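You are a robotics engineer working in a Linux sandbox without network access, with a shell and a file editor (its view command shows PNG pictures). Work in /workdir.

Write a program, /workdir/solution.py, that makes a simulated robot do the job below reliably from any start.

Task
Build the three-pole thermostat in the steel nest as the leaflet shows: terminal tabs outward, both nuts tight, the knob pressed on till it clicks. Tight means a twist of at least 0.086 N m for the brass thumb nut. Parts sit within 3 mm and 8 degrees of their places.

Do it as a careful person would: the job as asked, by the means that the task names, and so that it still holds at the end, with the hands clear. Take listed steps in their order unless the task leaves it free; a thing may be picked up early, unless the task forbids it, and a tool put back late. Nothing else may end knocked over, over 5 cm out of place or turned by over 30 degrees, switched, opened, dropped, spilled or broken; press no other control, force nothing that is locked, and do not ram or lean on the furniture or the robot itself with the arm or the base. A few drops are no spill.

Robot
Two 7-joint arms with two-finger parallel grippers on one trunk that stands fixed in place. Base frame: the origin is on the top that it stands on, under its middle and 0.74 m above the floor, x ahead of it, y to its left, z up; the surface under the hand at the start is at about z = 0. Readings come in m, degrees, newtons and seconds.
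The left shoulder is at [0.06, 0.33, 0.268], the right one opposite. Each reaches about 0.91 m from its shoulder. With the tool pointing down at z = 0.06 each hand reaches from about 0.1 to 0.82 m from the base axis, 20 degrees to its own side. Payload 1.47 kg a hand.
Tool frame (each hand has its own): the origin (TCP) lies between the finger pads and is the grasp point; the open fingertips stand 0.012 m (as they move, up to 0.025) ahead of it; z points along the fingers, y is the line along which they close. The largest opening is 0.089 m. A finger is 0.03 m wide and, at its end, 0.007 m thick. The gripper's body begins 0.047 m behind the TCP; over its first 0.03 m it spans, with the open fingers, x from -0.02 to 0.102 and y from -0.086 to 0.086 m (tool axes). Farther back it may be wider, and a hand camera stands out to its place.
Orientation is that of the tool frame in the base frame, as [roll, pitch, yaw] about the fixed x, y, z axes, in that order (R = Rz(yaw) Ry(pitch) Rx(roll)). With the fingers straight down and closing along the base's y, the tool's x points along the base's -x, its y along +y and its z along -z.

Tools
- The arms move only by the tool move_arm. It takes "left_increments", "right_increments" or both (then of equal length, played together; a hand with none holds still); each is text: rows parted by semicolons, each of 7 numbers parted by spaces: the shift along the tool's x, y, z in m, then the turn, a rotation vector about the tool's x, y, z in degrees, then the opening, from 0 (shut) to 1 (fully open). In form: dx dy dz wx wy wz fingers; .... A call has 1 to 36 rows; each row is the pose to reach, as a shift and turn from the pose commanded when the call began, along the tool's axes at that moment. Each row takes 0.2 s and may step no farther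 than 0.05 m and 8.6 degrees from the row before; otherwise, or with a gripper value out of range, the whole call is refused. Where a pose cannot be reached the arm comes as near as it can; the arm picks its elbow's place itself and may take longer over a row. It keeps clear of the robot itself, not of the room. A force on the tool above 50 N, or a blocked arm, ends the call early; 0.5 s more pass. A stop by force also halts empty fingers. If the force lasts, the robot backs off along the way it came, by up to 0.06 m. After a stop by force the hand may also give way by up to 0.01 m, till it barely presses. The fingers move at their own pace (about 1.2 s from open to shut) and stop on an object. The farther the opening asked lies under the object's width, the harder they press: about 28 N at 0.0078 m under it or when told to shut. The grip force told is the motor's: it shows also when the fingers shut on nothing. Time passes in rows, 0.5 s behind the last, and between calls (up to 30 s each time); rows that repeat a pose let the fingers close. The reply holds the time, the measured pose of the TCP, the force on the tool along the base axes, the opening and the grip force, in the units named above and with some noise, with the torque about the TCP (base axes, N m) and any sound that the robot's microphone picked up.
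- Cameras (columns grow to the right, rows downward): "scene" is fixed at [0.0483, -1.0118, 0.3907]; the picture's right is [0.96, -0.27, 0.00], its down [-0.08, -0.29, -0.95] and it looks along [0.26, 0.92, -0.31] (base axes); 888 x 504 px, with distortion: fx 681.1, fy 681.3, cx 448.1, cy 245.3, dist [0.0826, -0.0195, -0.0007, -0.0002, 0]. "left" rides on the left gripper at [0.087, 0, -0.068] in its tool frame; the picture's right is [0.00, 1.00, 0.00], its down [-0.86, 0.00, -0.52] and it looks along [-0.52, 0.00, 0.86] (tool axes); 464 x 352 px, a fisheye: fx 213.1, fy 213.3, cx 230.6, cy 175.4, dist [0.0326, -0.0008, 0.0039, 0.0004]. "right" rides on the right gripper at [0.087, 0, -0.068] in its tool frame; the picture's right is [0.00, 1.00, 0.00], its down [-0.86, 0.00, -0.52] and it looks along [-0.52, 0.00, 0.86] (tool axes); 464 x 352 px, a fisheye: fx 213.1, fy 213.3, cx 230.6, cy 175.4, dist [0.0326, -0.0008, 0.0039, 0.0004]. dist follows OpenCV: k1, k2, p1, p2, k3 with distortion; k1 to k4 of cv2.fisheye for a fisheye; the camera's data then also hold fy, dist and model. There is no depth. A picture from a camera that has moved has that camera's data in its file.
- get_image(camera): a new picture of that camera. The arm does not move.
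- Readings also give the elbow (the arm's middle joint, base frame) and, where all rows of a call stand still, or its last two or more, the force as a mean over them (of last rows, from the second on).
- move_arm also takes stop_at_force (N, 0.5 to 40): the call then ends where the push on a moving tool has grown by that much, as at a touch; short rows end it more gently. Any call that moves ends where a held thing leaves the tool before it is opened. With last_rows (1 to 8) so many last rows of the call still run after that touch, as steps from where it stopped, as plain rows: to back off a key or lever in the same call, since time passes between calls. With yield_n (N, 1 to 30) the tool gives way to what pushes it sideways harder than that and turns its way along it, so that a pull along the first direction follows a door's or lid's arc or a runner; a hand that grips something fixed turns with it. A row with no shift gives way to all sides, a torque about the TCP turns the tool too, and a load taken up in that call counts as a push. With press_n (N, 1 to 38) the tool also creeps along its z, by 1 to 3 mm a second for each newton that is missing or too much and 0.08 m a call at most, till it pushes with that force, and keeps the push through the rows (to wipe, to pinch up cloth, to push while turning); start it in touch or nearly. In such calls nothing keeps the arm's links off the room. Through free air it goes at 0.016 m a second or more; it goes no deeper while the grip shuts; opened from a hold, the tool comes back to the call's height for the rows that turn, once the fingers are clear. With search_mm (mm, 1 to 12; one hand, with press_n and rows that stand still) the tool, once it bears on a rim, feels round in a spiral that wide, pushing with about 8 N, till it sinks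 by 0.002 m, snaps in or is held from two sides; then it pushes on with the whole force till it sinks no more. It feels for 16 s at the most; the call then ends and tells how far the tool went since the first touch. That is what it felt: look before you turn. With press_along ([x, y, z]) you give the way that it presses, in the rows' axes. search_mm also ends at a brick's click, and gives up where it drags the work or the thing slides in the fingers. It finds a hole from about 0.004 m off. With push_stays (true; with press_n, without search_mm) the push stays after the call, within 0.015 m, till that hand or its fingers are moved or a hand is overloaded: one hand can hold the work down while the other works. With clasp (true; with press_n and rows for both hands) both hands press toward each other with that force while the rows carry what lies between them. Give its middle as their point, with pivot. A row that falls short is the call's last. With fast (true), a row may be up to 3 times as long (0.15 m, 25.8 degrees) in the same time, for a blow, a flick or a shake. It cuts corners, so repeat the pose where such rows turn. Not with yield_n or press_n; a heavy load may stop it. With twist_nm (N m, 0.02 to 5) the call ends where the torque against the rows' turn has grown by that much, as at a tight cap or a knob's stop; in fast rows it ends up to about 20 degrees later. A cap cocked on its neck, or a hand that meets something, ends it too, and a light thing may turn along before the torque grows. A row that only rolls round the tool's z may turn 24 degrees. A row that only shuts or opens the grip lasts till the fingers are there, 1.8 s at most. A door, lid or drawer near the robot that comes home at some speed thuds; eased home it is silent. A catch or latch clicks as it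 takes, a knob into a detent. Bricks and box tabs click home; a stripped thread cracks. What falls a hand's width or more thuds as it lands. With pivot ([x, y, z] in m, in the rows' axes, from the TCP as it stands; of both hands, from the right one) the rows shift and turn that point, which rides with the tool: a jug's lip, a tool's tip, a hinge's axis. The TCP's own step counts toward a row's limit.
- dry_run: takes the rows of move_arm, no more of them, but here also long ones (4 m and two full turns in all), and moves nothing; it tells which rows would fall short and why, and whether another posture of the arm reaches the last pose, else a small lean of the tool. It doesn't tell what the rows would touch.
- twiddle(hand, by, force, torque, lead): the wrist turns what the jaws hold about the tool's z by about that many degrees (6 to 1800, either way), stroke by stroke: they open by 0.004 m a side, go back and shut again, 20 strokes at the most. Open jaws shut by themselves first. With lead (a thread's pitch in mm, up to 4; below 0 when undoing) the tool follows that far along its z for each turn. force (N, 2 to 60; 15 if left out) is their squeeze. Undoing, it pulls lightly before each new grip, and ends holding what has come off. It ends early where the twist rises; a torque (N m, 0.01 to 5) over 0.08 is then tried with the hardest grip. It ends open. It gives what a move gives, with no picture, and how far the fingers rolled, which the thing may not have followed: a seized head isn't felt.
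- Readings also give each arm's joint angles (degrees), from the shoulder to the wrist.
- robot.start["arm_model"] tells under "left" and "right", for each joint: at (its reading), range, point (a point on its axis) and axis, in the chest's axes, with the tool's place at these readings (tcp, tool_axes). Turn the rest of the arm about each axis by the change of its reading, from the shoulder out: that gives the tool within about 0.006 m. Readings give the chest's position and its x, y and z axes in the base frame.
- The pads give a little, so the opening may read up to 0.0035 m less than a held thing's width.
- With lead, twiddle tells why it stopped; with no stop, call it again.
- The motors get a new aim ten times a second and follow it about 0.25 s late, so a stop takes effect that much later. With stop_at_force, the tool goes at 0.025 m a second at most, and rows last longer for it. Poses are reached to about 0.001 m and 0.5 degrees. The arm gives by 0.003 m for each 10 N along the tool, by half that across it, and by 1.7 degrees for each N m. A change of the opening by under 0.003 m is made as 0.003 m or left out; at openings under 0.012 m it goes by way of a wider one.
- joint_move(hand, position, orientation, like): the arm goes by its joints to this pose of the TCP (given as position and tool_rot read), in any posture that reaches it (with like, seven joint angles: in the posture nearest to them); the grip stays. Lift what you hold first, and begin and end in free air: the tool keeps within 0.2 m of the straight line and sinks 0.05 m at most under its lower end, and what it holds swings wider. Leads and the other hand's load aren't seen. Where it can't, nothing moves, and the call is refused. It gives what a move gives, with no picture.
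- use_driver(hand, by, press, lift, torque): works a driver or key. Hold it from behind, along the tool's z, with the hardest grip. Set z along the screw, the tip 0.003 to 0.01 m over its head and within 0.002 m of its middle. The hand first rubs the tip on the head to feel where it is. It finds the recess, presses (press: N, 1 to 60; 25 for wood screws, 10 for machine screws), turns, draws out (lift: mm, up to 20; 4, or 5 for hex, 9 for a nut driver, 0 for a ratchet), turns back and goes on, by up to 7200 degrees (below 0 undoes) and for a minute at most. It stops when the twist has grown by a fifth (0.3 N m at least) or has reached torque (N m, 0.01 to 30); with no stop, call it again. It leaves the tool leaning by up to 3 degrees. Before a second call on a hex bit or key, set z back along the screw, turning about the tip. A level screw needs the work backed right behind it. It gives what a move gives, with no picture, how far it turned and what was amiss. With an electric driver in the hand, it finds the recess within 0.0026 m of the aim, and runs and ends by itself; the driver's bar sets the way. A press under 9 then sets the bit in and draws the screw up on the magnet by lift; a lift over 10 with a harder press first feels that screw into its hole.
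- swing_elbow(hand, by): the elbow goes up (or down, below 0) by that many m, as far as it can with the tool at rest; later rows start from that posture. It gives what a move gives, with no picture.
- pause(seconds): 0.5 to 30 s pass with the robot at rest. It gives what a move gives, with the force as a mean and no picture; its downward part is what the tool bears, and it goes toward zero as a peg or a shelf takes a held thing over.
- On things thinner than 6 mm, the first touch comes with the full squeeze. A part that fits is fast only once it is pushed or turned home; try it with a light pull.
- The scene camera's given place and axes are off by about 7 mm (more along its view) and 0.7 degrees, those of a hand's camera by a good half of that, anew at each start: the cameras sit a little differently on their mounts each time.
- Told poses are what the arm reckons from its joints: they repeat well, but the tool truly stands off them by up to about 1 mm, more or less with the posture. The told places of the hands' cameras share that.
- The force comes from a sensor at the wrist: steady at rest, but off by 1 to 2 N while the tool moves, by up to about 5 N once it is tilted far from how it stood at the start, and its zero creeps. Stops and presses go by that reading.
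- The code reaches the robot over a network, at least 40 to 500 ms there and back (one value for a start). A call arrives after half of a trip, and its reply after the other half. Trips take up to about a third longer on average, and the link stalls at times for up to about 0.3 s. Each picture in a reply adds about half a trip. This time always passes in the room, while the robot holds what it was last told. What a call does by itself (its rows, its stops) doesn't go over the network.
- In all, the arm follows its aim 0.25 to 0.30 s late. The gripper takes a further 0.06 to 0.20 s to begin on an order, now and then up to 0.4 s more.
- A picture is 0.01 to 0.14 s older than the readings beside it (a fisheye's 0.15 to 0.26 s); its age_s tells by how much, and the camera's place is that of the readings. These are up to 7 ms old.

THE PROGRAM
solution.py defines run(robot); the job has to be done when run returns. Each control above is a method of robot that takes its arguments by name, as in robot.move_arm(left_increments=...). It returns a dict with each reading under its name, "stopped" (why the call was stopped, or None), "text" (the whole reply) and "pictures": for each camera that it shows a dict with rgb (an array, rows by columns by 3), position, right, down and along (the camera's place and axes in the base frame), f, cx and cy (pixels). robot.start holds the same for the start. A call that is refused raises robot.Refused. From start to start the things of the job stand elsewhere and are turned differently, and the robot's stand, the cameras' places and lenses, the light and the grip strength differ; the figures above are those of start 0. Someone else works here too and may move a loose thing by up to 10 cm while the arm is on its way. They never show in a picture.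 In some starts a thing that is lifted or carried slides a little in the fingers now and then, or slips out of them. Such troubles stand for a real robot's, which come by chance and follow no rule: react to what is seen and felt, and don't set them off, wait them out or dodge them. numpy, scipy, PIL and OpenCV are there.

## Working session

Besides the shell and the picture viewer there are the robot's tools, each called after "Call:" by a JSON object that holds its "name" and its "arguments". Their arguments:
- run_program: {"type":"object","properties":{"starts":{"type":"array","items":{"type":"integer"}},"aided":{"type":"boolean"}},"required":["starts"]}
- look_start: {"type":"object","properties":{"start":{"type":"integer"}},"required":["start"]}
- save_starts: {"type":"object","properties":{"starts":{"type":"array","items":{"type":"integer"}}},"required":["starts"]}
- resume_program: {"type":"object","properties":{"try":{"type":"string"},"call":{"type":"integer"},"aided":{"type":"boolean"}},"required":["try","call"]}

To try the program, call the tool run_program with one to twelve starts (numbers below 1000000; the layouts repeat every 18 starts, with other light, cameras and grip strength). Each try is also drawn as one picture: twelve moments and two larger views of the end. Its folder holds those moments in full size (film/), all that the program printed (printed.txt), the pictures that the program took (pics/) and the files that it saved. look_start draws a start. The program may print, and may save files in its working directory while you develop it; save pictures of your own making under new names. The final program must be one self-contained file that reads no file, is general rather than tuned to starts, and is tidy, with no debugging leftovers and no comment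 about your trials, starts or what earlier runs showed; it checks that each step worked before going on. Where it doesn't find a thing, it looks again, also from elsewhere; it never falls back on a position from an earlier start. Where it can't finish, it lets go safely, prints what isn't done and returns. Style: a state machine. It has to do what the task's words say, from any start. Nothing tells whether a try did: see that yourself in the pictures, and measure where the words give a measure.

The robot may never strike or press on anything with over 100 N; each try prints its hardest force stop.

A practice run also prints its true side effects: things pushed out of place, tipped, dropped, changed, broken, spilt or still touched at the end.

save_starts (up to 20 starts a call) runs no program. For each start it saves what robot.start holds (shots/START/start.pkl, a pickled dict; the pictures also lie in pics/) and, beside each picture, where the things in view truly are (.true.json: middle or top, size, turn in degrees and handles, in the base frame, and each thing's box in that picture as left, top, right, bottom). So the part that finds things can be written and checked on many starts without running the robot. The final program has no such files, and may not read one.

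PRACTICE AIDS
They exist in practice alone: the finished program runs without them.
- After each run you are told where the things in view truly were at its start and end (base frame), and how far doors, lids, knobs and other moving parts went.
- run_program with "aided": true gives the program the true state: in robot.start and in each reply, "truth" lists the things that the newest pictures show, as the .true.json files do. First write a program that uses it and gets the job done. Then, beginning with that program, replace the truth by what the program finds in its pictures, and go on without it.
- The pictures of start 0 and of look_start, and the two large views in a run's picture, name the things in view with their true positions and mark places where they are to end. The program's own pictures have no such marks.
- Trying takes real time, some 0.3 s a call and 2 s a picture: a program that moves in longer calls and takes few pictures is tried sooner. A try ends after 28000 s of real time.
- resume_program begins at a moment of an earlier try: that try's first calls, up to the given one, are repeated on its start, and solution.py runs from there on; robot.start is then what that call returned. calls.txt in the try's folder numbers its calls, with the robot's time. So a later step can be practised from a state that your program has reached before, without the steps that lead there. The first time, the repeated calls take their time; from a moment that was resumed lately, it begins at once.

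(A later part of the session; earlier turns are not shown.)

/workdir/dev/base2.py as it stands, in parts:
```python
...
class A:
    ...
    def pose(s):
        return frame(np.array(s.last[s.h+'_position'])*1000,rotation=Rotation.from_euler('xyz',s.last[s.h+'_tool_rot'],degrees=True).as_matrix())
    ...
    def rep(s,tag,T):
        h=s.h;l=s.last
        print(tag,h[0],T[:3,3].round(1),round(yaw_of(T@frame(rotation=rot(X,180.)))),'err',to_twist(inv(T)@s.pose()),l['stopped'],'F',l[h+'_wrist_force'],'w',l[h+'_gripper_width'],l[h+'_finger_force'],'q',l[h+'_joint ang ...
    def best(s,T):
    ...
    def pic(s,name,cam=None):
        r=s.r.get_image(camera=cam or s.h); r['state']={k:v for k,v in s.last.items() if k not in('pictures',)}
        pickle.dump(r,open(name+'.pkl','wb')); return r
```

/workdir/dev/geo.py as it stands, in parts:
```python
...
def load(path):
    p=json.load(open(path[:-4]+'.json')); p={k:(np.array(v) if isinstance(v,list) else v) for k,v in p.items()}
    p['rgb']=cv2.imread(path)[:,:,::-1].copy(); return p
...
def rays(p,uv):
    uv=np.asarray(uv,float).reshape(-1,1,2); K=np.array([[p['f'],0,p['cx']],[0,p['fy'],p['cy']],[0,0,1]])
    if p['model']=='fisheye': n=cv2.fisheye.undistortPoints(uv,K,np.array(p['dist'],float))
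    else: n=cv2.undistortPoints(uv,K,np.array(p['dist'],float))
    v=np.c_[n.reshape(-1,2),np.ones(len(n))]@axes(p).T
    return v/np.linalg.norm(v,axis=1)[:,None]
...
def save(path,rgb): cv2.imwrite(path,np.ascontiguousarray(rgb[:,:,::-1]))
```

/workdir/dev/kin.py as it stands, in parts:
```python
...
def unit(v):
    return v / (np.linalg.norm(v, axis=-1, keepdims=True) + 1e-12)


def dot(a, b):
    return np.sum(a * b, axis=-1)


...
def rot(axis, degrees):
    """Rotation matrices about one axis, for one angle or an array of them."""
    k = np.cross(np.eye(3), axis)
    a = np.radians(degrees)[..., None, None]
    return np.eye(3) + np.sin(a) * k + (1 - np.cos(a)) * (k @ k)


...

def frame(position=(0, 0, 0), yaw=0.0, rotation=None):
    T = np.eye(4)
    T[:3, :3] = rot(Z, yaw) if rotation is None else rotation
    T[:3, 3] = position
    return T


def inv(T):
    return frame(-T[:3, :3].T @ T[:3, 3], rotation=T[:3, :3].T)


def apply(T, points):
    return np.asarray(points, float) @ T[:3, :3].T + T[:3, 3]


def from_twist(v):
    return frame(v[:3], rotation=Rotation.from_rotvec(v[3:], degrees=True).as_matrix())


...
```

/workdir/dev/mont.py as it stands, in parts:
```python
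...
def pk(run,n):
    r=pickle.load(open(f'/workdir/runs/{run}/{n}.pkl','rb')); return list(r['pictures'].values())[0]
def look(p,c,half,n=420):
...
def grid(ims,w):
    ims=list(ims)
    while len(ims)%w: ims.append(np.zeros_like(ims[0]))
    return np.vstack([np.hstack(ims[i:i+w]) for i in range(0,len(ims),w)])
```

View /tmp/a.png

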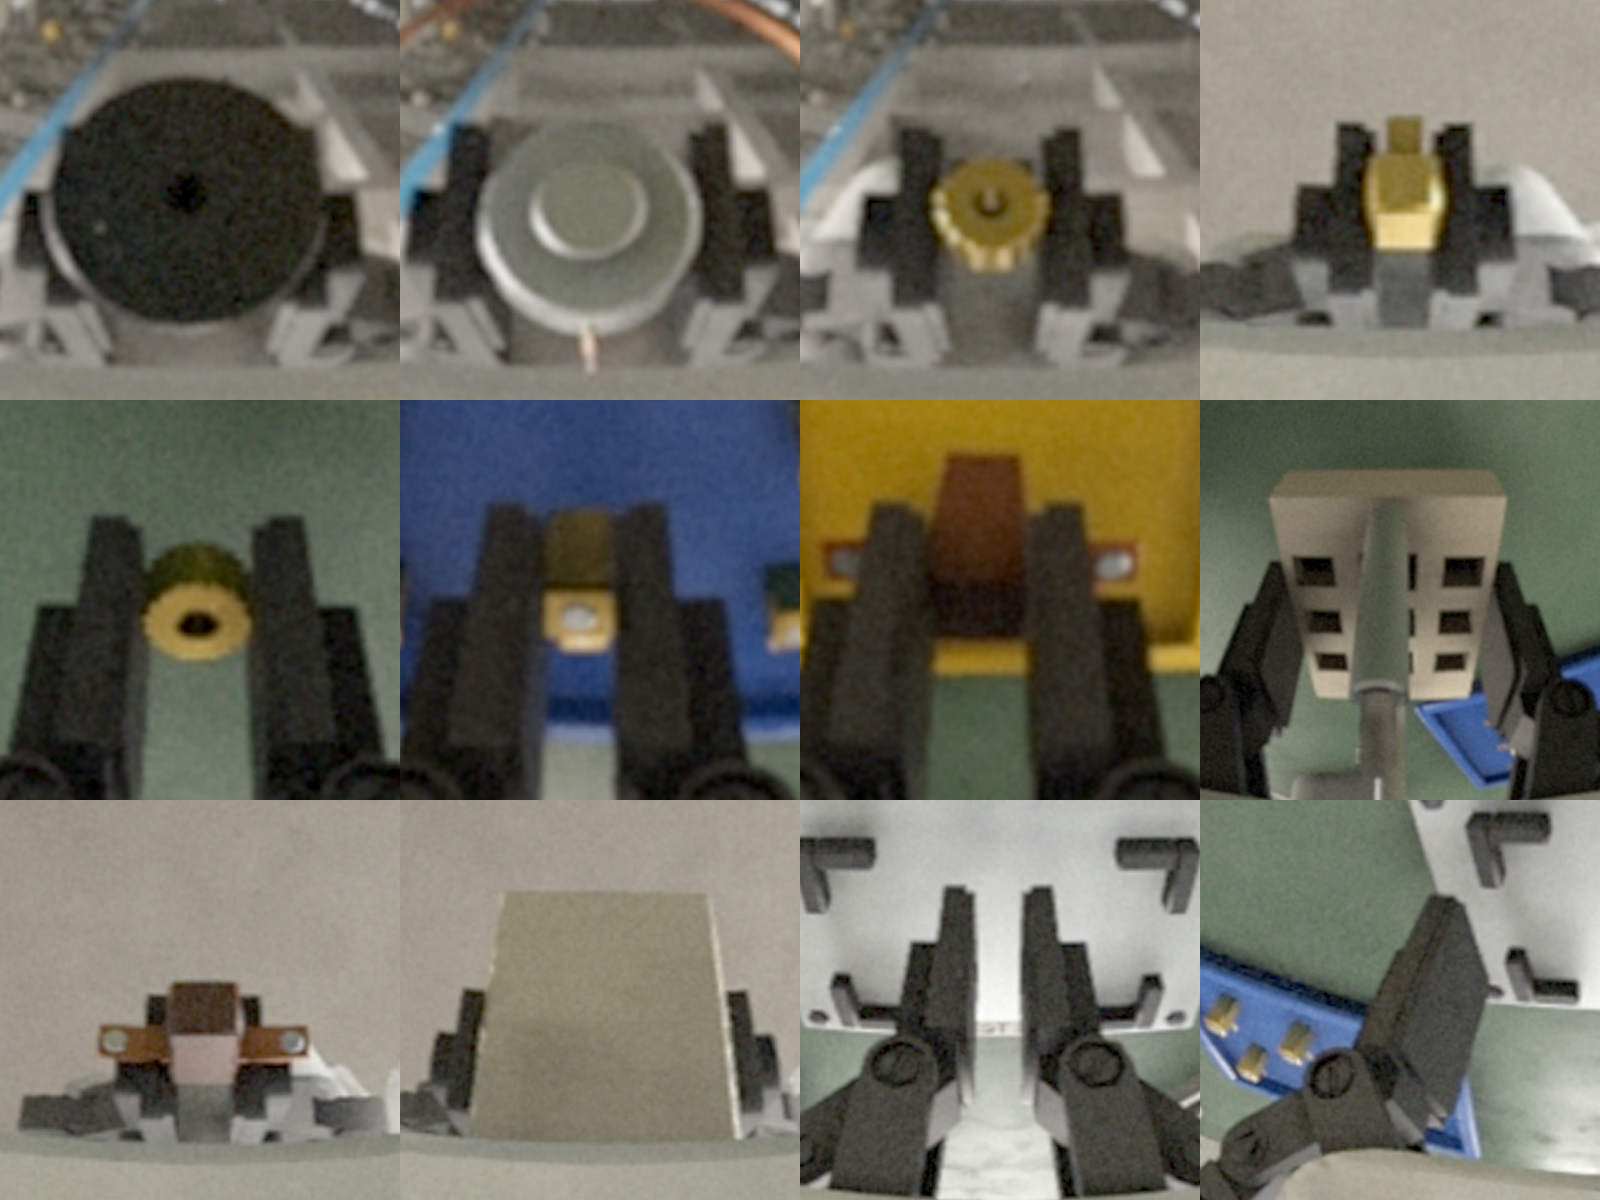

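```bash
cd /workdir/dev; cat > vis.py <<'EOF'
from kin import *
import cv2
from collections import namedtuple

COLOURS = {
    "mat": (55, 80, 52), "steel": (160, 160, 158), "black": (28, 28, 28), "hole": (30, 26, 22),
    "ceramic": (175, 162, 135), "brass": (160, 122, 35), "copper": (165, 85, 45), "brown": (72, 40, 30),
    "silver": (180, 180, 180), "blue": (32, 55, 130), "yellow": (150, 112, 16), "paper": (215, 208, 190),
    "finger": (30, 30, 30), "unknown": (100, 100, 100),
}
MATERIALS = list(COLOURS)
PALETTE = np.array([COLOURS[m] for m in MATERIALS], float)
MAT, UNKNOWN = MATERIALS.index("mat"), MATERIALS.index("unknown")

Solid = namedtuple("Solid", "shape pose half material fillet")


def box(material, x, y, z, fillet=0.0):
    """A box from its three (low, high) ranges."""
    ranges = np.array([x, y, z], float)
    return Solid("box", frame(ranges.mean(1)), abs(ranges[:, 1] - ranges[:, 0]) / 2, MATERIALS.index(material), fillet)


def rod(material, diameter, start, end, fillet=0.0):
    start, end = np.array(start, float), np.array(end, float)
    turn = Rotation.align_vectors([unit(end - start)], [Z])[0].as_matrix()
    half = np.array([diameter, diameter, np.linalg.norm(end - start)]) / 2
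    return Solid("rod", frame((start + end) / 2, rotation=turn), half, MATERIALS.index(material), fillet)


def disc(material, diameter, z, x=0.0, y=0.0, fillet=0.0):
    half = np.array([diameter, diameter, z[1] - z[0]]) / 2
    return Solid("rod", frame((x, y, (z[0] + z[1]) / 2)), half, MATERIALS.index(material), fillet)


def ring(material, diameter, wire, centre):
    half = np.array([diameter + wire, diameter + wire, wire]) / 2
    return Solid("ring", frame(centre), half, MATERIALS.index(material), wire / 2)


def span(width, middle=0.0):
    return middle - width / 2, middle + width / 2


def placed(solids, T):
    return [s._replace(pose=T @ s.pose) for s in solids]


def distance_to(solid, eye, rays):
    """How far each ray from the eye goes to the solid; infinite where it misses."""
    R, h = solid.pose[:3, :3], solid.half
    o, d = (eye - solid.pose[:3, 3]) @ R, rays @ R + 1e-12
    if solid.shape == "ring":
        far = -o[2] / d[:, 2]
        radial = unit((o + far[:, None] * d) * (1, 1, 0))
        normal = unit(np.cross(np.cross(Z, radial), d))
        miss = abs(dot(radial * (h[0] - h[2]) - o, normal))
        return np.where((miss < h[2]) & (far > 0), far - h[2], np.inf)
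    a, b = (-h - o) / d, (h - o) / d
    near, far = np.minimum(a, b), np.maximum(a, b)
    if solid.shape == "rod":
        flat = dot(d[:, :2], d[:, :2])
        middle = -(d[:, :2] @ o[:2]) / flat
        square = middle ** 2 - (o[:2] @ o[:2] - h[0] ** 2) / flat
        root = np.where(square > 0, np.sqrt(abs(square)), -np.inf)
        near[:, 0], far[:, 0] = middle - root, middle + root
    near, far = near.max(1), far.min(1)
    return np.where((near < far) & (near > 0), near, np.inf)


def cast(solids, eye, rays):
    """Distance, material and solid number of what each ray meets first (the bench top if nothing else)."""
    depth = np.where(rays[:, 2] < -1e-3, (-3.0 - eye[2]) / np.minimum(rays[:, 2], -1e-3), 1e5)
    material = np.where(depth < 1500, MAT, UNKNOWN)
    number = np.full(len(rays), -1)
    for i, solid in enumerate(solids):
        to_middle = solid.pose[:3, 3] - eye
        chosen = np.flatnonzero((rays @ to_middle) ** 2 > to_middle @ to_middle - solid.half @ solid.half)
        if len(chosen):
            d = distance_to(solid, eye, rays[chosen])
            nearer = d < depth[chosen]
            chosen = chosen[nearer]
            depth[chosen], material[chosen], number[chosen] = d[nearer], solid.material, i
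    return depth, material, number


def silhouette(solid, eye, spacing):
    """Points of the solid's outline as seen from the eye, and their outward normals."""
    R = solid.pose[:3, :3]
    o, h = (eye - solid.pose[:3, 3]) @ R, np.maximum(solid.half - solid.fillet, 0)

    def along(half):
        n = max(1, int(round(2 * half / spacing)))
        return ((np.arange(n) + 0.5) / n * 2 - 1)[:, None] * half

    pieces = []
    if solid.shape == "box":
        for k in range(3):
            i, j, e = (k + 1) % 3, (k + 2) % 3, np.eye(3)
            for si in (1, -1):
                for sj in (1, -1):
                    if (si * o[i] > h[i]) != (sj * o[j] > h[j]) and h[k] > 0.3:
                        points = si * h[i] * e[i] + sj * h[j] * e[j] + along(h[k]) * e[k]
                        pieces.append((points, e[k], si * e[i] + sj * e[j]))
    else:
        angles = along(np.pi * h[0])[:, 0] / h[0]
        radial = np.stack([np.cos(angles), np.sin(angles), 0 * angles], -1)
        for side in (1, -1):
            if solid.shape == "ring":
                tangents = np.cross(Z, radial)
                pieces.append((radial * h[0], tangents, side * np.cross(tangents, radial * h[0] - o)))
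                continue
            rim = radial[(side * o[2] > h[2]) != (radial @ o > h[0])]
            pieces.append((rim * h[0] + side * h[2] * Z, np.cross(Z, rim), rim + side * Z))
            if np.hypot(o[0], o[1]) > 1.2 * h[0] and h[2] > 0.3:
                angle = np.arctan2(o[1], o[0]) + side * np.arccos(h[0] / np.hypot(o[0], o[1]))
                out = np.array([np.cos(angle), np.sin(angle), 0])
                pieces.append((out * h[0] + along(h[2]) * Z, Z, out))
    points, normals = [np.zeros((0, 3))], [np.zeros((0, 3))]
    for p, tangent, outward in pieces:
        n = unit(np.cross(tangent, p - o))
        n *= np.sign(dot(n, outward))[:, None]
        points.append(p + solid.fillet * n)
        normals.append(n)
    return apply(solid.pose, np.concatenate(points)), np.concatenate(normals) @ R.T


class View:
    """A picture with its camera's lens and pose."""

    def __init__(self, picture):
        self.rgb = np.asarray(picture["rgb"], np.float32)
        self.focal = np.array([picture["f"], picture.get("fy", picture["f"])], float)
        self.centre = np.array([picture["cx"], picture["cy"]], float)
        self.fisheye = picture.get("model") == "fisheye"
        self.dist = np.r_[np.array(picture.get("dist", []), float), np.zeros(5)]
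        u, _, vt = np.linalg.svd(np.array([picture["right"], picture["down"], picture["along"]], float).T)
        self.told = frame(np.array(picture["position"], float) * 1000, rotation=u @ vt)
        self.pose = self.told
        self.fingers = []

    @property
    def eye(self):
        return self.pose[:3, 3]

    def project(self, points):
        """Pixels of the points, and which of them lie in the picture."""
        q, d = (points - self.eye) @ self.pose[:3, :3], self.dist
        radius = np.hypot(q[..., 0], q[..., 1]) + 1e-9
        angle = np.arctan2(radius, q[..., 2])
        if self.fisheye:
            t = angle ** 2
            plane = q[..., :2] * (angle * (1 + t * (d[0] + t * (d[1] + t * (d[2] + t * d[3])))) / radius)[..., None]
        else:
            x, y = q[..., 0] / np.maximum(q[..., 2], 1), q[..., 1] / np.maximum(q[..., 2], 1)
            t = x * x + y * y
            k = 1 + t * (d[0] + t * (d[1] + t * d[4]))
            plane = np.stack([x * k + 2 * d[2] * x * y + d[3] * (t + 2 * x * x),
                              y * k + d[2] * (t + 2 * y * y) + 2 * d[3] * x * y], -1)
        pixels = plane * self.focal + self.centre
        inside = np.all((pixels > 1) & (pixels < np.array(self.rgb.shape[1::-1]) - 2), axis=-1)
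        return pixels, inside & (angle < (1.05 if self.fisheye else 0.8))

    def sample(self, points):
        """Colours at a two-dimensional array of points, and which of them lie in the picture."""
        pixels, inside = self.project(points)
        return cv2.remap(self.rgb, pixels.astype(np.float32), None, cv2.INTER_LINEAR), inside


Edges = namedtuple("Edges", "point normal pixel step solid")


def visible_edges(view, solids, others=(), spacing=2.0):
    """Outline points of the solids that the view shows between two unlike materials."""
    eye, scene = view.eye, list(solids) + list(others) + view.fingers
    pixel = np.linalg.norm(solids[0].pose[:3, 3] - eye) / view.focal[0]
    pieces = [silhouette(s, eye, spacing * pixel) for s in solids]
    point, normal = (np.concatenate([p[k] for p in pieces]) for k in (0, 1))
    number = np.concatenate([np.full(len(p[0]), i) for i, p in enumerate(pieces)])
    own = np.array([s.material for s in solids])[number]
    slack = np.array([0.42 * s.fillet * (s.shape != "ring") for s in solids])[number]
    size = np.linalg.norm(point - eye, axis=1) / view.focal[0]
    offsets = np.stack([-1.5 * size, -0.4 * size, 0.4 * size + slack, 2.0 * size + slack])
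    probes = point + offsets[..., None] * normal
    depth, material, _ = (a.reshape(4, -1) for a in cast(scene, eye, unit(probes - eye).reshape(-1, 3)))
    reach = size * view.focal[0]
    keep = (material[0] == own) & (material[1] == own) & (material[2] == material[3]) & (material[2] != own)
    keep &= (depth[2] > reach - 2.5) & (material[2] != UNKNOWN) & (own != UNKNOWN)
    keep &= view.project(probes[3])[1] & view.project(probes[0])[1]
    step = PALETTE[material[2]] - PALETTE[own]
    keep &= np.linalg.norm(step, axis=1) > 20
    return Edges(point[keep], normal[keep], size[keep], step[keep], number[keep])


def measure(view, edges, reach):
    """For each edge point: how many pixels outward the picture has that edge, and how clearly."""
    if not len(edges.point):
        return np.zeros(0), np.zeros(0)
    offsets = np.arange(-reach - 3, reach + 3.1, 0.5)
    line = edges.point[:, None] + offsets[:, None] * (edges.normal * edges.pixel[:, None])[:, None]
    sideways = (np.cross(edges.normal, unit(edges.point - view.eye)) * edges.pixel[:, None])[:, None]
    profile = sum(view.sample(line + k * sideways)[0] for k in (-1, 0, 1)) / 3
    x = np.arange(-4, 5) * 0.5
    kernel = x * np.exp(-x ** 2 / (2 * 0.7 ** 2))
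    slope = cv2.filter2D(profile, -1, (kernel / (kernel @ x))[None].astype(np.float32))[:, 5:-5]
    offsets, level = offsets[5:-5], profile[:, 5:-5].mean(-1)
    strength = np.linalg.norm(slope, axis=-1)
    agreement = dot(unit(stretch_hue(slope)), unit(stretch_hue(edges.step))[:, None])
    clarity = strength / (8 + 0.08 * level) * np.clip(0.6 + 0.8 * agreement, 0, 1)
    score = np.sqrt(clarity) * np.exp(-0.5 * (offsets / (0.8 * reach)) ** 2)
    peak = (strength[:, 1:-1] >= strength[:, :-2]) & (strength[:, 1:-1] > strength[:, 2:])
    rows, best = np.arange(len(score)), 1 + np.argmax(score[:, 1:-1] * peak, axis=1)
    left, middle, right = (strength[rows, best + k] for k in (-1, 0, 1))
    shift = np.clip(0.5 * (left - right) / np.minimum(left - 2 * middle + right, -1e-6), -1, 1)
    return offsets[best] + 0.5 * shift, np.clip(clarity[rows, best] - 0.2, 0, 1) * peak[rows, best - 1]


def stretch_hue(colours):
    return 3 * colours - 2 * colours.mean(-1, keepdims=True)
EOF
cat > fitgeo.py <<'EOF'
from vis import *
import pickle
np.set_printoptions(precision=2,suppress=True,linewidth=170)
MOUNT=frame((87,0,-68),rotation=np.array([[0,1,0],[-0.8567,0,-0.5158],[-0.5158,0,0.8567]]).T)
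def tip(w): return -30.04+np.sqrt(55**2-(w/2-9)**2)
def fingers(w,p=None,mat='finger'):
    p=p or dict(fx=15,ft=7,bx=8,bt=13,bz=3,tz=0,fy=0)
    t=tip(w)+p['tz']; out=[]
    for s in (1,-1):
        y=w/2+p['fy']
        out+=[box(mat,span(2*p['fx']),(s*y,s*(y+p['ft'])),(t-38,t),0.5),box(mat,span(2*p['bx']),(s*(y+4),s*(y+p['bt'])),(t-40,t-p['bz']),0.5)]
    return out
def blockers(w):
    t=tip(w)
    return [box('unknown',span(34),(s*(w/2-(5 if w>60 else 0)),s*(w/2+45)),(-60,t-33)) for s in (1,-1)]+[box('unknown',(-40,38),span(150),(-150,-47))]
def loadv(run,n,w=None):
    r=pickle.load(open(f'/workdir/runs/{run}/{n}.pkl','rb')); h,p=list(r['pictures'].items())[0]
    v=View(p); v.h=h; v.name=n
    v.w=w if w is not None else (r['state'][h+'_gripper_width']*1000 if 'state' in r else 88.9)
    v.state=r.get('state'); return v
def draw(v,E,s=None,wt=None,zoom=5,n=None):
    px,_=v.project(E.point)
    lo=np.maximum(px.min(0)-8,0); hi=px.max(0)+8; 
    if n: zoom=n/max(hi-lo); c=(lo+hi)/2; lo=c-n/zoom/2; size=(n,n)
    else: size=tuple(int(x) for x in (hi-lo)*zoom)
    im=cv2.warpAffine(v.rgb,np.array([[1/zoom,0,lo[0]],[0,1/zoom,lo[1]]]),size,flags=cv2.INTER_CUBIC|cv2.WARP_INVERSE_MAP)
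    im=(255*(im.clip(0,255)/255)**0.7).astype(np.uint8)
    for i,a in enumerate((px-lo)*zoom):
        good=s is None or (abs(s[i])<0.8 and wt[i]>0.15)
        cv2.circle(im,(int(a[0]*16),int(a[1]*16)),20,(0,255,255) if good else (255,0,0),-1,cv2.LINE_AA,4)
    return im
def setcam(v,c):
    v.pose=v.told@from_twist(c); v.tool=v.told@inv(MOUNT)
def solve(params,sig,views,build,reaches=(8,6,4,3,3,2,2,2),verbose=True):
    """build(params,view)->(solids,others,camtwist)"""
    keys=list(sig); p0=dict(params)
    for reach in reaches:
        Js=[];rs=[];ws=[];out=[]
        for v in views:
            S,O,c=build(params,v); setcam(v,c)
            E=visible_edges(v,S,O); s,w=measure(v,E,reach); out.append((E,s,w))
            if not len(s): continue
            fil=np.array([x.fillet for x in S])[E.solid]
            Ts=np.array([x.pose for x in S])[E.solid]; H=np.array([np.maximum(x.half-x.fillet,1e-6) for x in S])[E.solid]
            u=np.einsum('nji,nj->ni',Ts[:,:3,:3],E.point-fil[:,None]*E.normal-Ts[:,:3,3])/H
            u=np.clip(u,-1,1)
            J=np.zeros((len(s),len(keys))); pose0=v.pose
            for k,key in enumerate(keys):
                q=dict(params); q[key]+=0.01
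                if key=='f':
                    cam=apply(inv(pose0),E.point); rad=unit(cam*(1,1,0)); th=np.arccos(unit(cam)[:,2]); d=np.cross(np.cross(Z,rad),unit(cam))@pose0[:3,:3].T
                    J[:,k]=dot(d,E.normal)*th*v.focal[0]/100; continue
                S2,_,c2=build(q,v)
                T2=np.array([x.pose for x in S2])[E.solid]; H2=np.array([np.maximum(x.half-x.fillet,1e-6) for x in S2])[E.solid]; f2=np.array([x.fillet for x in S2])[E.solid]
                P2=np.einsum('nij,nj->ni',T2[:,:3,:3],u*H2)+T2[:,:3,3]+f2[:,None]*E.normal
                P1=np.einsum('nij,nj->ni',Ts[:,:3,:3],u*H)+Ts[:,:3,3]+fil[:,None]*E.normal
                P2=apply(pose0@inv(v.told@from_twist(c2)),P2)
                J[:,k]=dot(P2-P1,E.normal)/E.pixel/0.01
                if key=='bias': J[:,k]=-np.sign(E.step.sum(1))
            r=s+params.get('bias',0)*np.sign(E.step.sum(1))
            Js.append(J);rs.append(r);ws.append(w)
        J=np.vstack(Js);r=np.concatenate(rs);w=np.concatenate(ws)
        pr=np.array([1/sig[k]**2 for k in keys]); off=np.array([p0[k]-params[k] for k in keys]); d=np.zeros(len(keys))
        for it in range(8):
            e=r-J@d; W=w/(1+(e/(0.2*reach))**2)/0.6**2
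            A=J.T@(J*W[:,None])+np.diag(pr); d=np.linalg.solve(A,J.T@(W*r)+pr*off)
        for k,key in enumerate(keys):
            params[key]+=d[k]
            if key=='f':
                for v in views: v.focal=v.focal*(1+d[k]/100)
    sd=np.sqrt(np.diag(np.linalg.inv(A)))
    if verbose:
        print(' '.join('%s=%.2f(%.2f)'%(k,params[k],s) for k,s in zip(keys,sd) if not k.startswith('_')))
        print('  res',' '.join('%.2f/%d'%(np.sqrt(np.sum(w*np.minimum(s*s,1))/max(w.sum(),1e-6)),len(s)) for E,s,w in out))
    return out
def tw(p,pre): return np.array([p.get(pre+k,0.) for k in ('x','y','z','a','b','c')])
def six(pre,st,sr): return {pre+k:s for k,s in zip('xyzabc',[st]*3+[sr]*3)}
def show(views,out,path,n=560,w=3):
    from mont import grid,save
    save(path,grid([draw(v,*o,n=n) for v,o in zip(views,out) if len(o[1])],w))
EOF
cat > f1.py <<'EOF'
from fitgeo import *
def nest(p):
    H=p['H']
    S=[box('steel',span(p['L']),span(p['W']),(0,H),p['pf'])]
    for sx in (1,-1):
        for sy in (1,-1):
            S+=[box('black',(sx*p['gx0'],sx*(p['gx']+p['gt'])),(sy*p['gy'],sy*(p['gy']+p['gt'])),(H-2,H+p['gh']),p['gf']),
                box('black',(sx*p['gx'],sx*(p['gx']+p['gt'])),(sy*p['gy0'],sy*(p['gy']+p['gt'])),(H-2,H+p['gh']),p['gf']),
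                disc('black',p['bd'],(H,H+p['bh']),sx*p['bx'],sy*p['by'])]
    return S
p=dict(H=10,L=130,W=90,pf=1,gx0=29,gx=42,gt=6,gy=28,gy0=14,gh=6,gf=1,bd=7,bh=2,bx=57,by=37,bias=0,f=0)
sig={k:2 for k in p}; sig['bias']=0.3; sig['f']=1e-4; sig['pf']=sig['gf']=0.5
p.update(nx=331,ny=-151,nz=0,nc=-90); 
views=[loadv('005_start0',f'{h}nest{k}') for h in 'rl' for k in range(9)]
for h in ('right','left'):
    for k,s in six(h,4,0.5).items(): p[k]=0; sig[k]=s
p.update(na=0,nb=0); sig.update(nx=5,ny=5,nz=0.3,na=0.05,nb=0.05,nc=2)
def build(p,v):
    T=frame((p['nx'],p['ny'],p['nz']),rotation=rot(X,p['na'])@rot(Y,p['nb'])@rot(Z,p['nc']))
    v.fingers=placed(fingers(v.w)+blockers(v.w),v.told@inv(MOUNT))
    d=tw(p,'_'+v.name)
    return placed(nest(p),frame(d[:3])@T),[],tw(p,v.h)
geo=['H','L','W','pf','gx0','gx','gt','gy','gy0','gh','gf','bd','bh','bx','by','bias','f']
out=solve(p,{k:s for k,s in sig.items() if k not in geo},views,build,(16,12,8,6,4))
out=solve(p,sig,views,build,(4,3,3,2,2))
for v in views:
    for k in 'xyz': p['_'+v.name+k]=0; sig['_'+v.name+k]=0.3
out=solve(p,sig,views,build,(2,2,2))
for v in views: print(v.name,tw(p,'_'+v.name)[:3])
pickle.dump(p,open('nest.pkl','wb'))
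show([views[i] for i in (0,4,5,6,9,13)],[out[i] for i in (0,4,5,6,9,13)],'/tmp/a.png')
EOF
time python3 f1.py
```

```text
rightx=1.24(0.07) righty=-3.43(0.16) rightz=-1.03(0.26) righta=-0.28(0.02) rightb=-0.19(0.03) rightc=-0.30(0.02) leftx=3.62(0.06) lefty=-0.59(0.16) leftz=6.76(0.25) lefta=-0.37(0.02) leftb=0.04(0.03) leftc=-0.07(0.02) nx=329.48(0.01) ny=-150.30(0.01) nz=0.02(0.30) na=-0.04(0.02) nb=0.19(0.02) nc=-89.97(0.03)
  res 0.53/563 0.76/572 0.57/577 0.79/577 0.76/676 0.74/636 0.69/682 0.55/610 0.42/446 0.60/579 0.68/576 0.53/577 0.57/597 0.77/746 0.68/711 0.79/748 0.47/563 0.47/450
H=4.47(0.21) L=127.35(0.08) W=88.65(0.08) pf=1.48(0.11) gx0=27.38(0.05) gx=41.40(0.04) gt=6.39(0.07) gy=27.28(0.04) gy0=13.24(0.05) gh=6.81(0.12) gf=2.36(0.10) bd=7.46(0.08) bh=0.36(0.12) bx=56.78(0.04) by=36.84(0.03) bias=0.44(0.04) f=0.00(0.00) rightx=0.88(0.08) righty=-6.46(0.18) rightz=5.71(0.30) righta=-0.21(0.02) rightb=-0.17(0.03) rightc=-0.08(0.03) leftx=3.46(0.07) lefty=-3.76(0.18) leftz=13.38(0.30) lefta=-0.28(0.02) leftb=-0.01(0.03) leftc=0.18(0.03) nx=329.50(0.01) ny=-150.25(0.01) nz=-0.00(0.30) na=0.03(0.02) nb=0.19(0.03) nc=-90.18(0.03)
  res 0.59/558 0.75/557 0.54/552 0.68/565 0.76/678 0.55/660 0.55/676 0.56/629 0.45/409 0.63/575 0.72/588 0.61/574 0.65/595 0.76/709 0.68/671 0.69/713 0.55/587 0.53/415
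H=5.38(0.24) L=127.48(0.28) W=88.86(0.20) pf=2.03(0.11) gx0=27.30(0.08) gx=41.35(0.10) gt=6.29(0.06) gy=27.26(0.08) gy0=13.20(0.06) gh=6.90(0.11) gf=2.35(0.09) bd=7.39(0.07) bh=0.35(0.11) bx=56.68(0.13) by=36.76(0.08) bias=0.42(0.04) f=0.00(0.00) rightx=0.90(0.24) righty=-5.76(0.24) rightz=5.12(0.45) righta=-0.09(0.03) rightb=-0.08(0.12) rightc=-0.19(0.19) leftx=3.51(0.21) lefty=-3.16(0.24) leftz=13.04(0.44) lefta=-0.27(0.04) leftb=0.03(0.12) leftc=-0.04(0.19) nx=329.58(0.08) ny=-150.25(0.08) nz=-0.01(0.30) na=-0.02(0.02) nb=0.22(0.02) nc=-90.01(0.23)
  res 0.55/558 0.49/554 0.49/553 0.51/561 0.54/659 0.50/643 0.55/659 0.52/625 0.43/407 0.56/562 0.58/574 0.57/561 0.55/591 0.65/709 0.62/674 0.62/709 0.55/583 0.52/415
rnest0 [-0.22 -0.08  0.09]
rnest1 [-0.98 -0.04 -0.01]
rnest2 [-0.43 -0.28 -0.03]
rnest3 [-0.74 -0.35 -0.12]
rnest4 [-0.86 -0.05 -0.11]
rnest5 [-0.2  -0.12  0.13]
rnest6 [-0.4  -0.14 -0.  ]
rnest7 [-0.22 -0.22  0.2 ]
rnest8 [-0.29 -0.04 -0.14]
lnest0 [0.35 0.1  0.  ]
lnest1 [0.51 0.1  0.16]
lnest2 [0.25 0.38 0.05]
lnest3 [ 0.6  -0.    0.11]
lnest4 [ 1.15 -0.21 -0.16]
lnest5 [ 0.72  0.02 -0.02]
lnest6 [0.19 0.41 0.11]
lnest7 [ 0.28  0.33 -0.14]
lnest8 [ 0.29  0.19 -0.12]
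real	0m17.561s
user	0m18.741s
sys	0m0.354s
```

View /tmp/a.png

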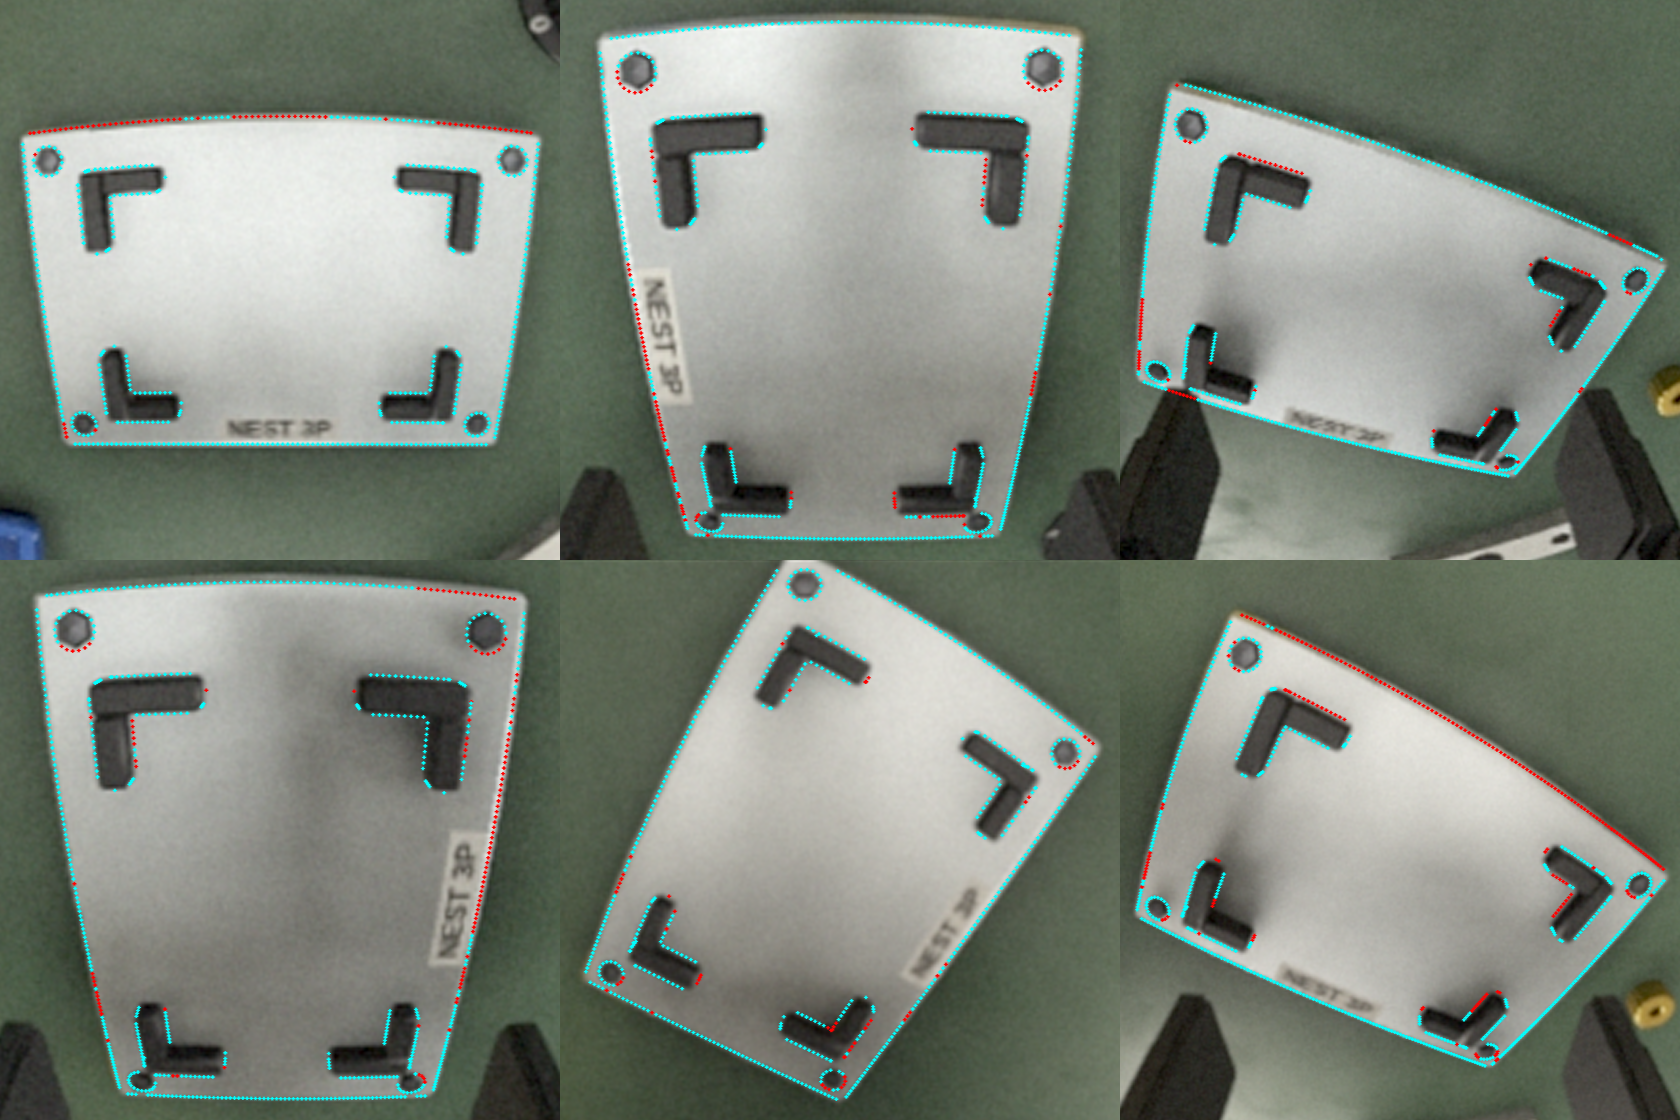

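```bash
cd /workdir/dev; python3 - <<'EOF'
import re
s=open('vis.py').read()
s=s.replace('''    slope = cv2.filter2D(profile, -1, (kernel / (kernel @ x))[None].astype(np.float32))[:, 5:-5]
''','''    kernel = (kernel / (kernel @ x))[None].astype(np.float32)
    slope = cv2.filter2D(profile, -1, kernel)[:, 5:-5]
    sharp = np.linalg.norm(cv2.filter2D((profile / 255) ** GAMMA[0], -1, kernel)[:, 5:-5], axis=-1)
''')
s=s.replace('''    left, middle, right = (strength[rows, best + k] for k in (-1, 0, 1))
    shift = np.clip(0.5 * (left - right) / np.minimum(left - 2 * middle + right, -1e-6), -1, 1)
    return offsets[best] + 0.5 * shift, np.clip(clarity[rows, best] - 0.2, 0, 1) * peak[rows, best - 1]
''','''    weight = np.clip(clarity[rows, best] - 0.2, 0, 1) * peak[rows, best - 1]
    near = np.clip(best[:, None] + np.arange(-1, 2), 1, len(offsets) - 2)
    best = near[rows, np.argmax(sharp[rows[:, None], near], axis=1)]
    left, middle, right = (sharp[rows, best + k] for k in (-1, 0, 1))
    shift = np.clip(0.5 * (left - right) / np.minimum(left - 2 * middle + right, -1e-9), -1, 1)
    return offsets[best] + 0.5 * shift, weight
''')
s=s.replace('Solid = namedtuple','GAMMA=[2.2]\nSolid = namedtuple')
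s=s.replace("keep &= (depth[2] > reach - 2.5) &","keep &= (depth[2] > reach - 2.5 - 3 * size) & (depth[1] < reach + 6) &")
open('vis.py','w').write(s)
EOF
cat > f2.py <<'EOF'
from fitgeo import *
import sys,vis
vis.GAMMA[0]=float(sys.argv[1])
def body(p):
    H=p['H']
    S=[box('ceramic',span(p['L']),span(p['W']),(H-0.1,H)),box('unknown',span(p['L']-.1),span(p['W']-.1),(0,H-0.1))]
    for x in (-1,0,1):
        for y in (-1,1): S.append(box('hole',span(p['tw'],x*p['px']),span(p['tl'],y*p['py']),(H,H+0.02)))
        S.append(box('hole',span(p['bw'],x*p['px']),span(p['bl']),(H,H+0.02)))
    for x in (-1,1):
        S+=[disc('steel',p['pd'],(H,p['ph']),x*p['pX']),disc('steel',p['sd'],(p['ph'],p['sh']),x*p['pX'],fillet=p['sf'])]
    return S
def fing(w,p):
    t=tip(w)+p['tz']; out=[]
    for s in (1,-1):
        y=w/2+p['fy']
        out+=[box('finger',span(2*p['px_']),(s*y,s*(y+3)),(t-37,t-p['pz']),0.2),box('finger',span(2*p['fx']),(s*(y+p['pt']),s*(y+p['ft'])),(t-38,t),p['ff']),box('finger',span(2*p['bx']),(s*(y+4),s*(y+p['bt'])),(t-40,t-p['bz']),p['ff'])]
    return out
if __name__=='__main__':
  p=dict(H=12,L=82,W=54,tw=10,tl=10,px=19,py=19,bw=13,bl=15,pd=8,ph=60,pX=35,sd=5,sh=72,sf=0.5,bias=0,f=0)
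  sig={k:2 for k in p}; sig['bias']=0.3; sig['f']=1e-4; sig['L']=sig['W']=sig['sh']=0.3
  geo=list(p)
  views=[loadv('004_start0',f'body{k}') for k in range(4)]+[loadv('005_start0','body_pre')]
  for h in ('left',):
    for k,s in six(h,4,0.5).items(): p[k]=0; sig[k]=s
  p.update(nx=222,ny=233,nz=0,nc=-124,na=0,nb=0); sig.update(nx=5,ny=5,nz=0.3,na=0.1,nb=0.1,nc=2)
  def build(p,v):
    T=frame((p['nx'],p['ny'],p['nz']),rotation=rot(X,p['na'])@rot(Y,p['nb'])@rot(Z,p['nc']))
    v.fingers=placed(fingers(v.w)+blockers(v.w),v.pose@inv(MOUNT@from_twist(tw(p,v.h))))
    d=tw(p,'_'+v.name)
    return placed(body(p),frame(d[:3])@T),[],tw(p,v.h)
  p.update(leftx=3.5,lefty=0,leftz=6)
  out=solve(p,{k:s for k,s in sig.items() if k not in geo},views,build,(12,8,6,4))
  for v in views:
    for k in 'xyz': p['_'+v.name+k]=0; sig['_'+v.name+k]=0.3
  out=solve(p,sig,views,build,(5,4,3,3,2,2,2))
  for v in views: print(v.name,tw(p,'_'+v.name)[:3])
  show(views,out,'/tmp/a.png')
EOF
python3 f2.py 1; python3 f2.py 2.2
```

```text
leftx=2.64(0.07) lefty=-1.14(0.18) leftz=9.10(0.26) lefta=-0.28(0.04) leftb=0.28(0.03) leftc=-0.09(0.02) nx=221.98(0.02) ny=232.74(0.02) nz=0.05(0.30) na=0.00(0.04) nb=-0.09(0.04) nc=-124.16(0.03)
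  res 0.53/722 0.48/555 0.49/575 0.43/572 0.51/627
H=13.10(1.34) L=82.13(0.20) W=54.18(0.14) tw=10.29(0.14) tl=10.34(0.13) px=18.93(0.05) py=18.92(0.05) bw=12.36(0.14) bl=14.29(0.14) pd=8.53(0.09) ph=58.67(1.34) pX=34.87(0.10) sd=5.00(2.00) sh=72.00(0.30) sf=3.84(0.17) bias=0.14(0.08) f=0.00(0.00) leftx=2.90(0.24) lefty=-0.39(0.73) leftz=8.29(1.20) lefta=-0.23(0.06) leftb=0.19(0.10) leftc=-0.12(0.16) nx=222.01(0.16) ny=232.76(0.16) nz=0.04(0.30) na=-0.01(0.05) nb=-0.05(0.04) nc=-124.12(0.18)
  res 0.28/687 0.27/510 0.24/553 0.28/531 0.39/570
body0 [ 0.06 -0.09 -0.01]
body1 [-0.13  0.06 -0.1 ]
body2 [0.06 0.15 0.08]
body3 [-0.04 -0.11 -0.06]
body_pre [ 0.05 -0.02  0.09]
leftx=2.74(0.07) lefty=-0.79(0.18) leftz=8.80(0.26) lefta=-0.21(0.03) leftb=0.25(0.03) leftc=-0.10(0.02) nx=221.94(0.02) ny=232.72(0.02) nz=0.04(0.30) na=-0.11(0.04) nb=0.02(0.04) nc=-124.16(0.03)
  res 0.49/718 0.51/555 0.47/573 0.46/570 0.56/623
H=13.05(1.34) L=82.05(0.20) W=54.07(0.14) tw=10.66(0.13) tl=10.66(0.13) px=18.95(0.05) py=18.96(0.05) bw=12.65(0.14) bl=14.58(0.14) pd=8.67(0.09) ph=58.77(1.34) pX=34.86(0.10) sd=5.00(2.00) sh=72.00(0.30) sf=2.57(0.06) bias=-0.12(0.08) f=0.00(0.00) leftx=3.07(0.24) lefty=-0.35(0.73) leftz=8.10(1.20) lefta=-0.23(0.05) leftb=0.12(0.10) leftc=-0.15(0.15) nx=221.96(0.16) ny=232.74(0.16) nz=0.04(0.30) na=-0.11(0.05) nb=0.10(0.04) nc=-124.13(0.18)
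  res 0.27/704 0.30/534 0.25/559 0.30/547 0.34/602
body0 [ 0.01 -0.04 -0.03]
body1 [-0.11  0.08 -0.06]
body2 [0.04 0.11 0.09]
body3 [ 0.03 -0.07 -0.16]
body_pre [ 0.03 -0.07  0.15]/workdir/dev/vis.py:107: RuntimeWarning: invalid value encountered in divide
  angles = along(np.pi * h[0])[:, 0] / h[0]
/workdir/dev/vis.py:107: RuntimeWarning: invalid value encountered in divide
  angles = along(np.pi * h[0])[:, 0] / h[0]
```

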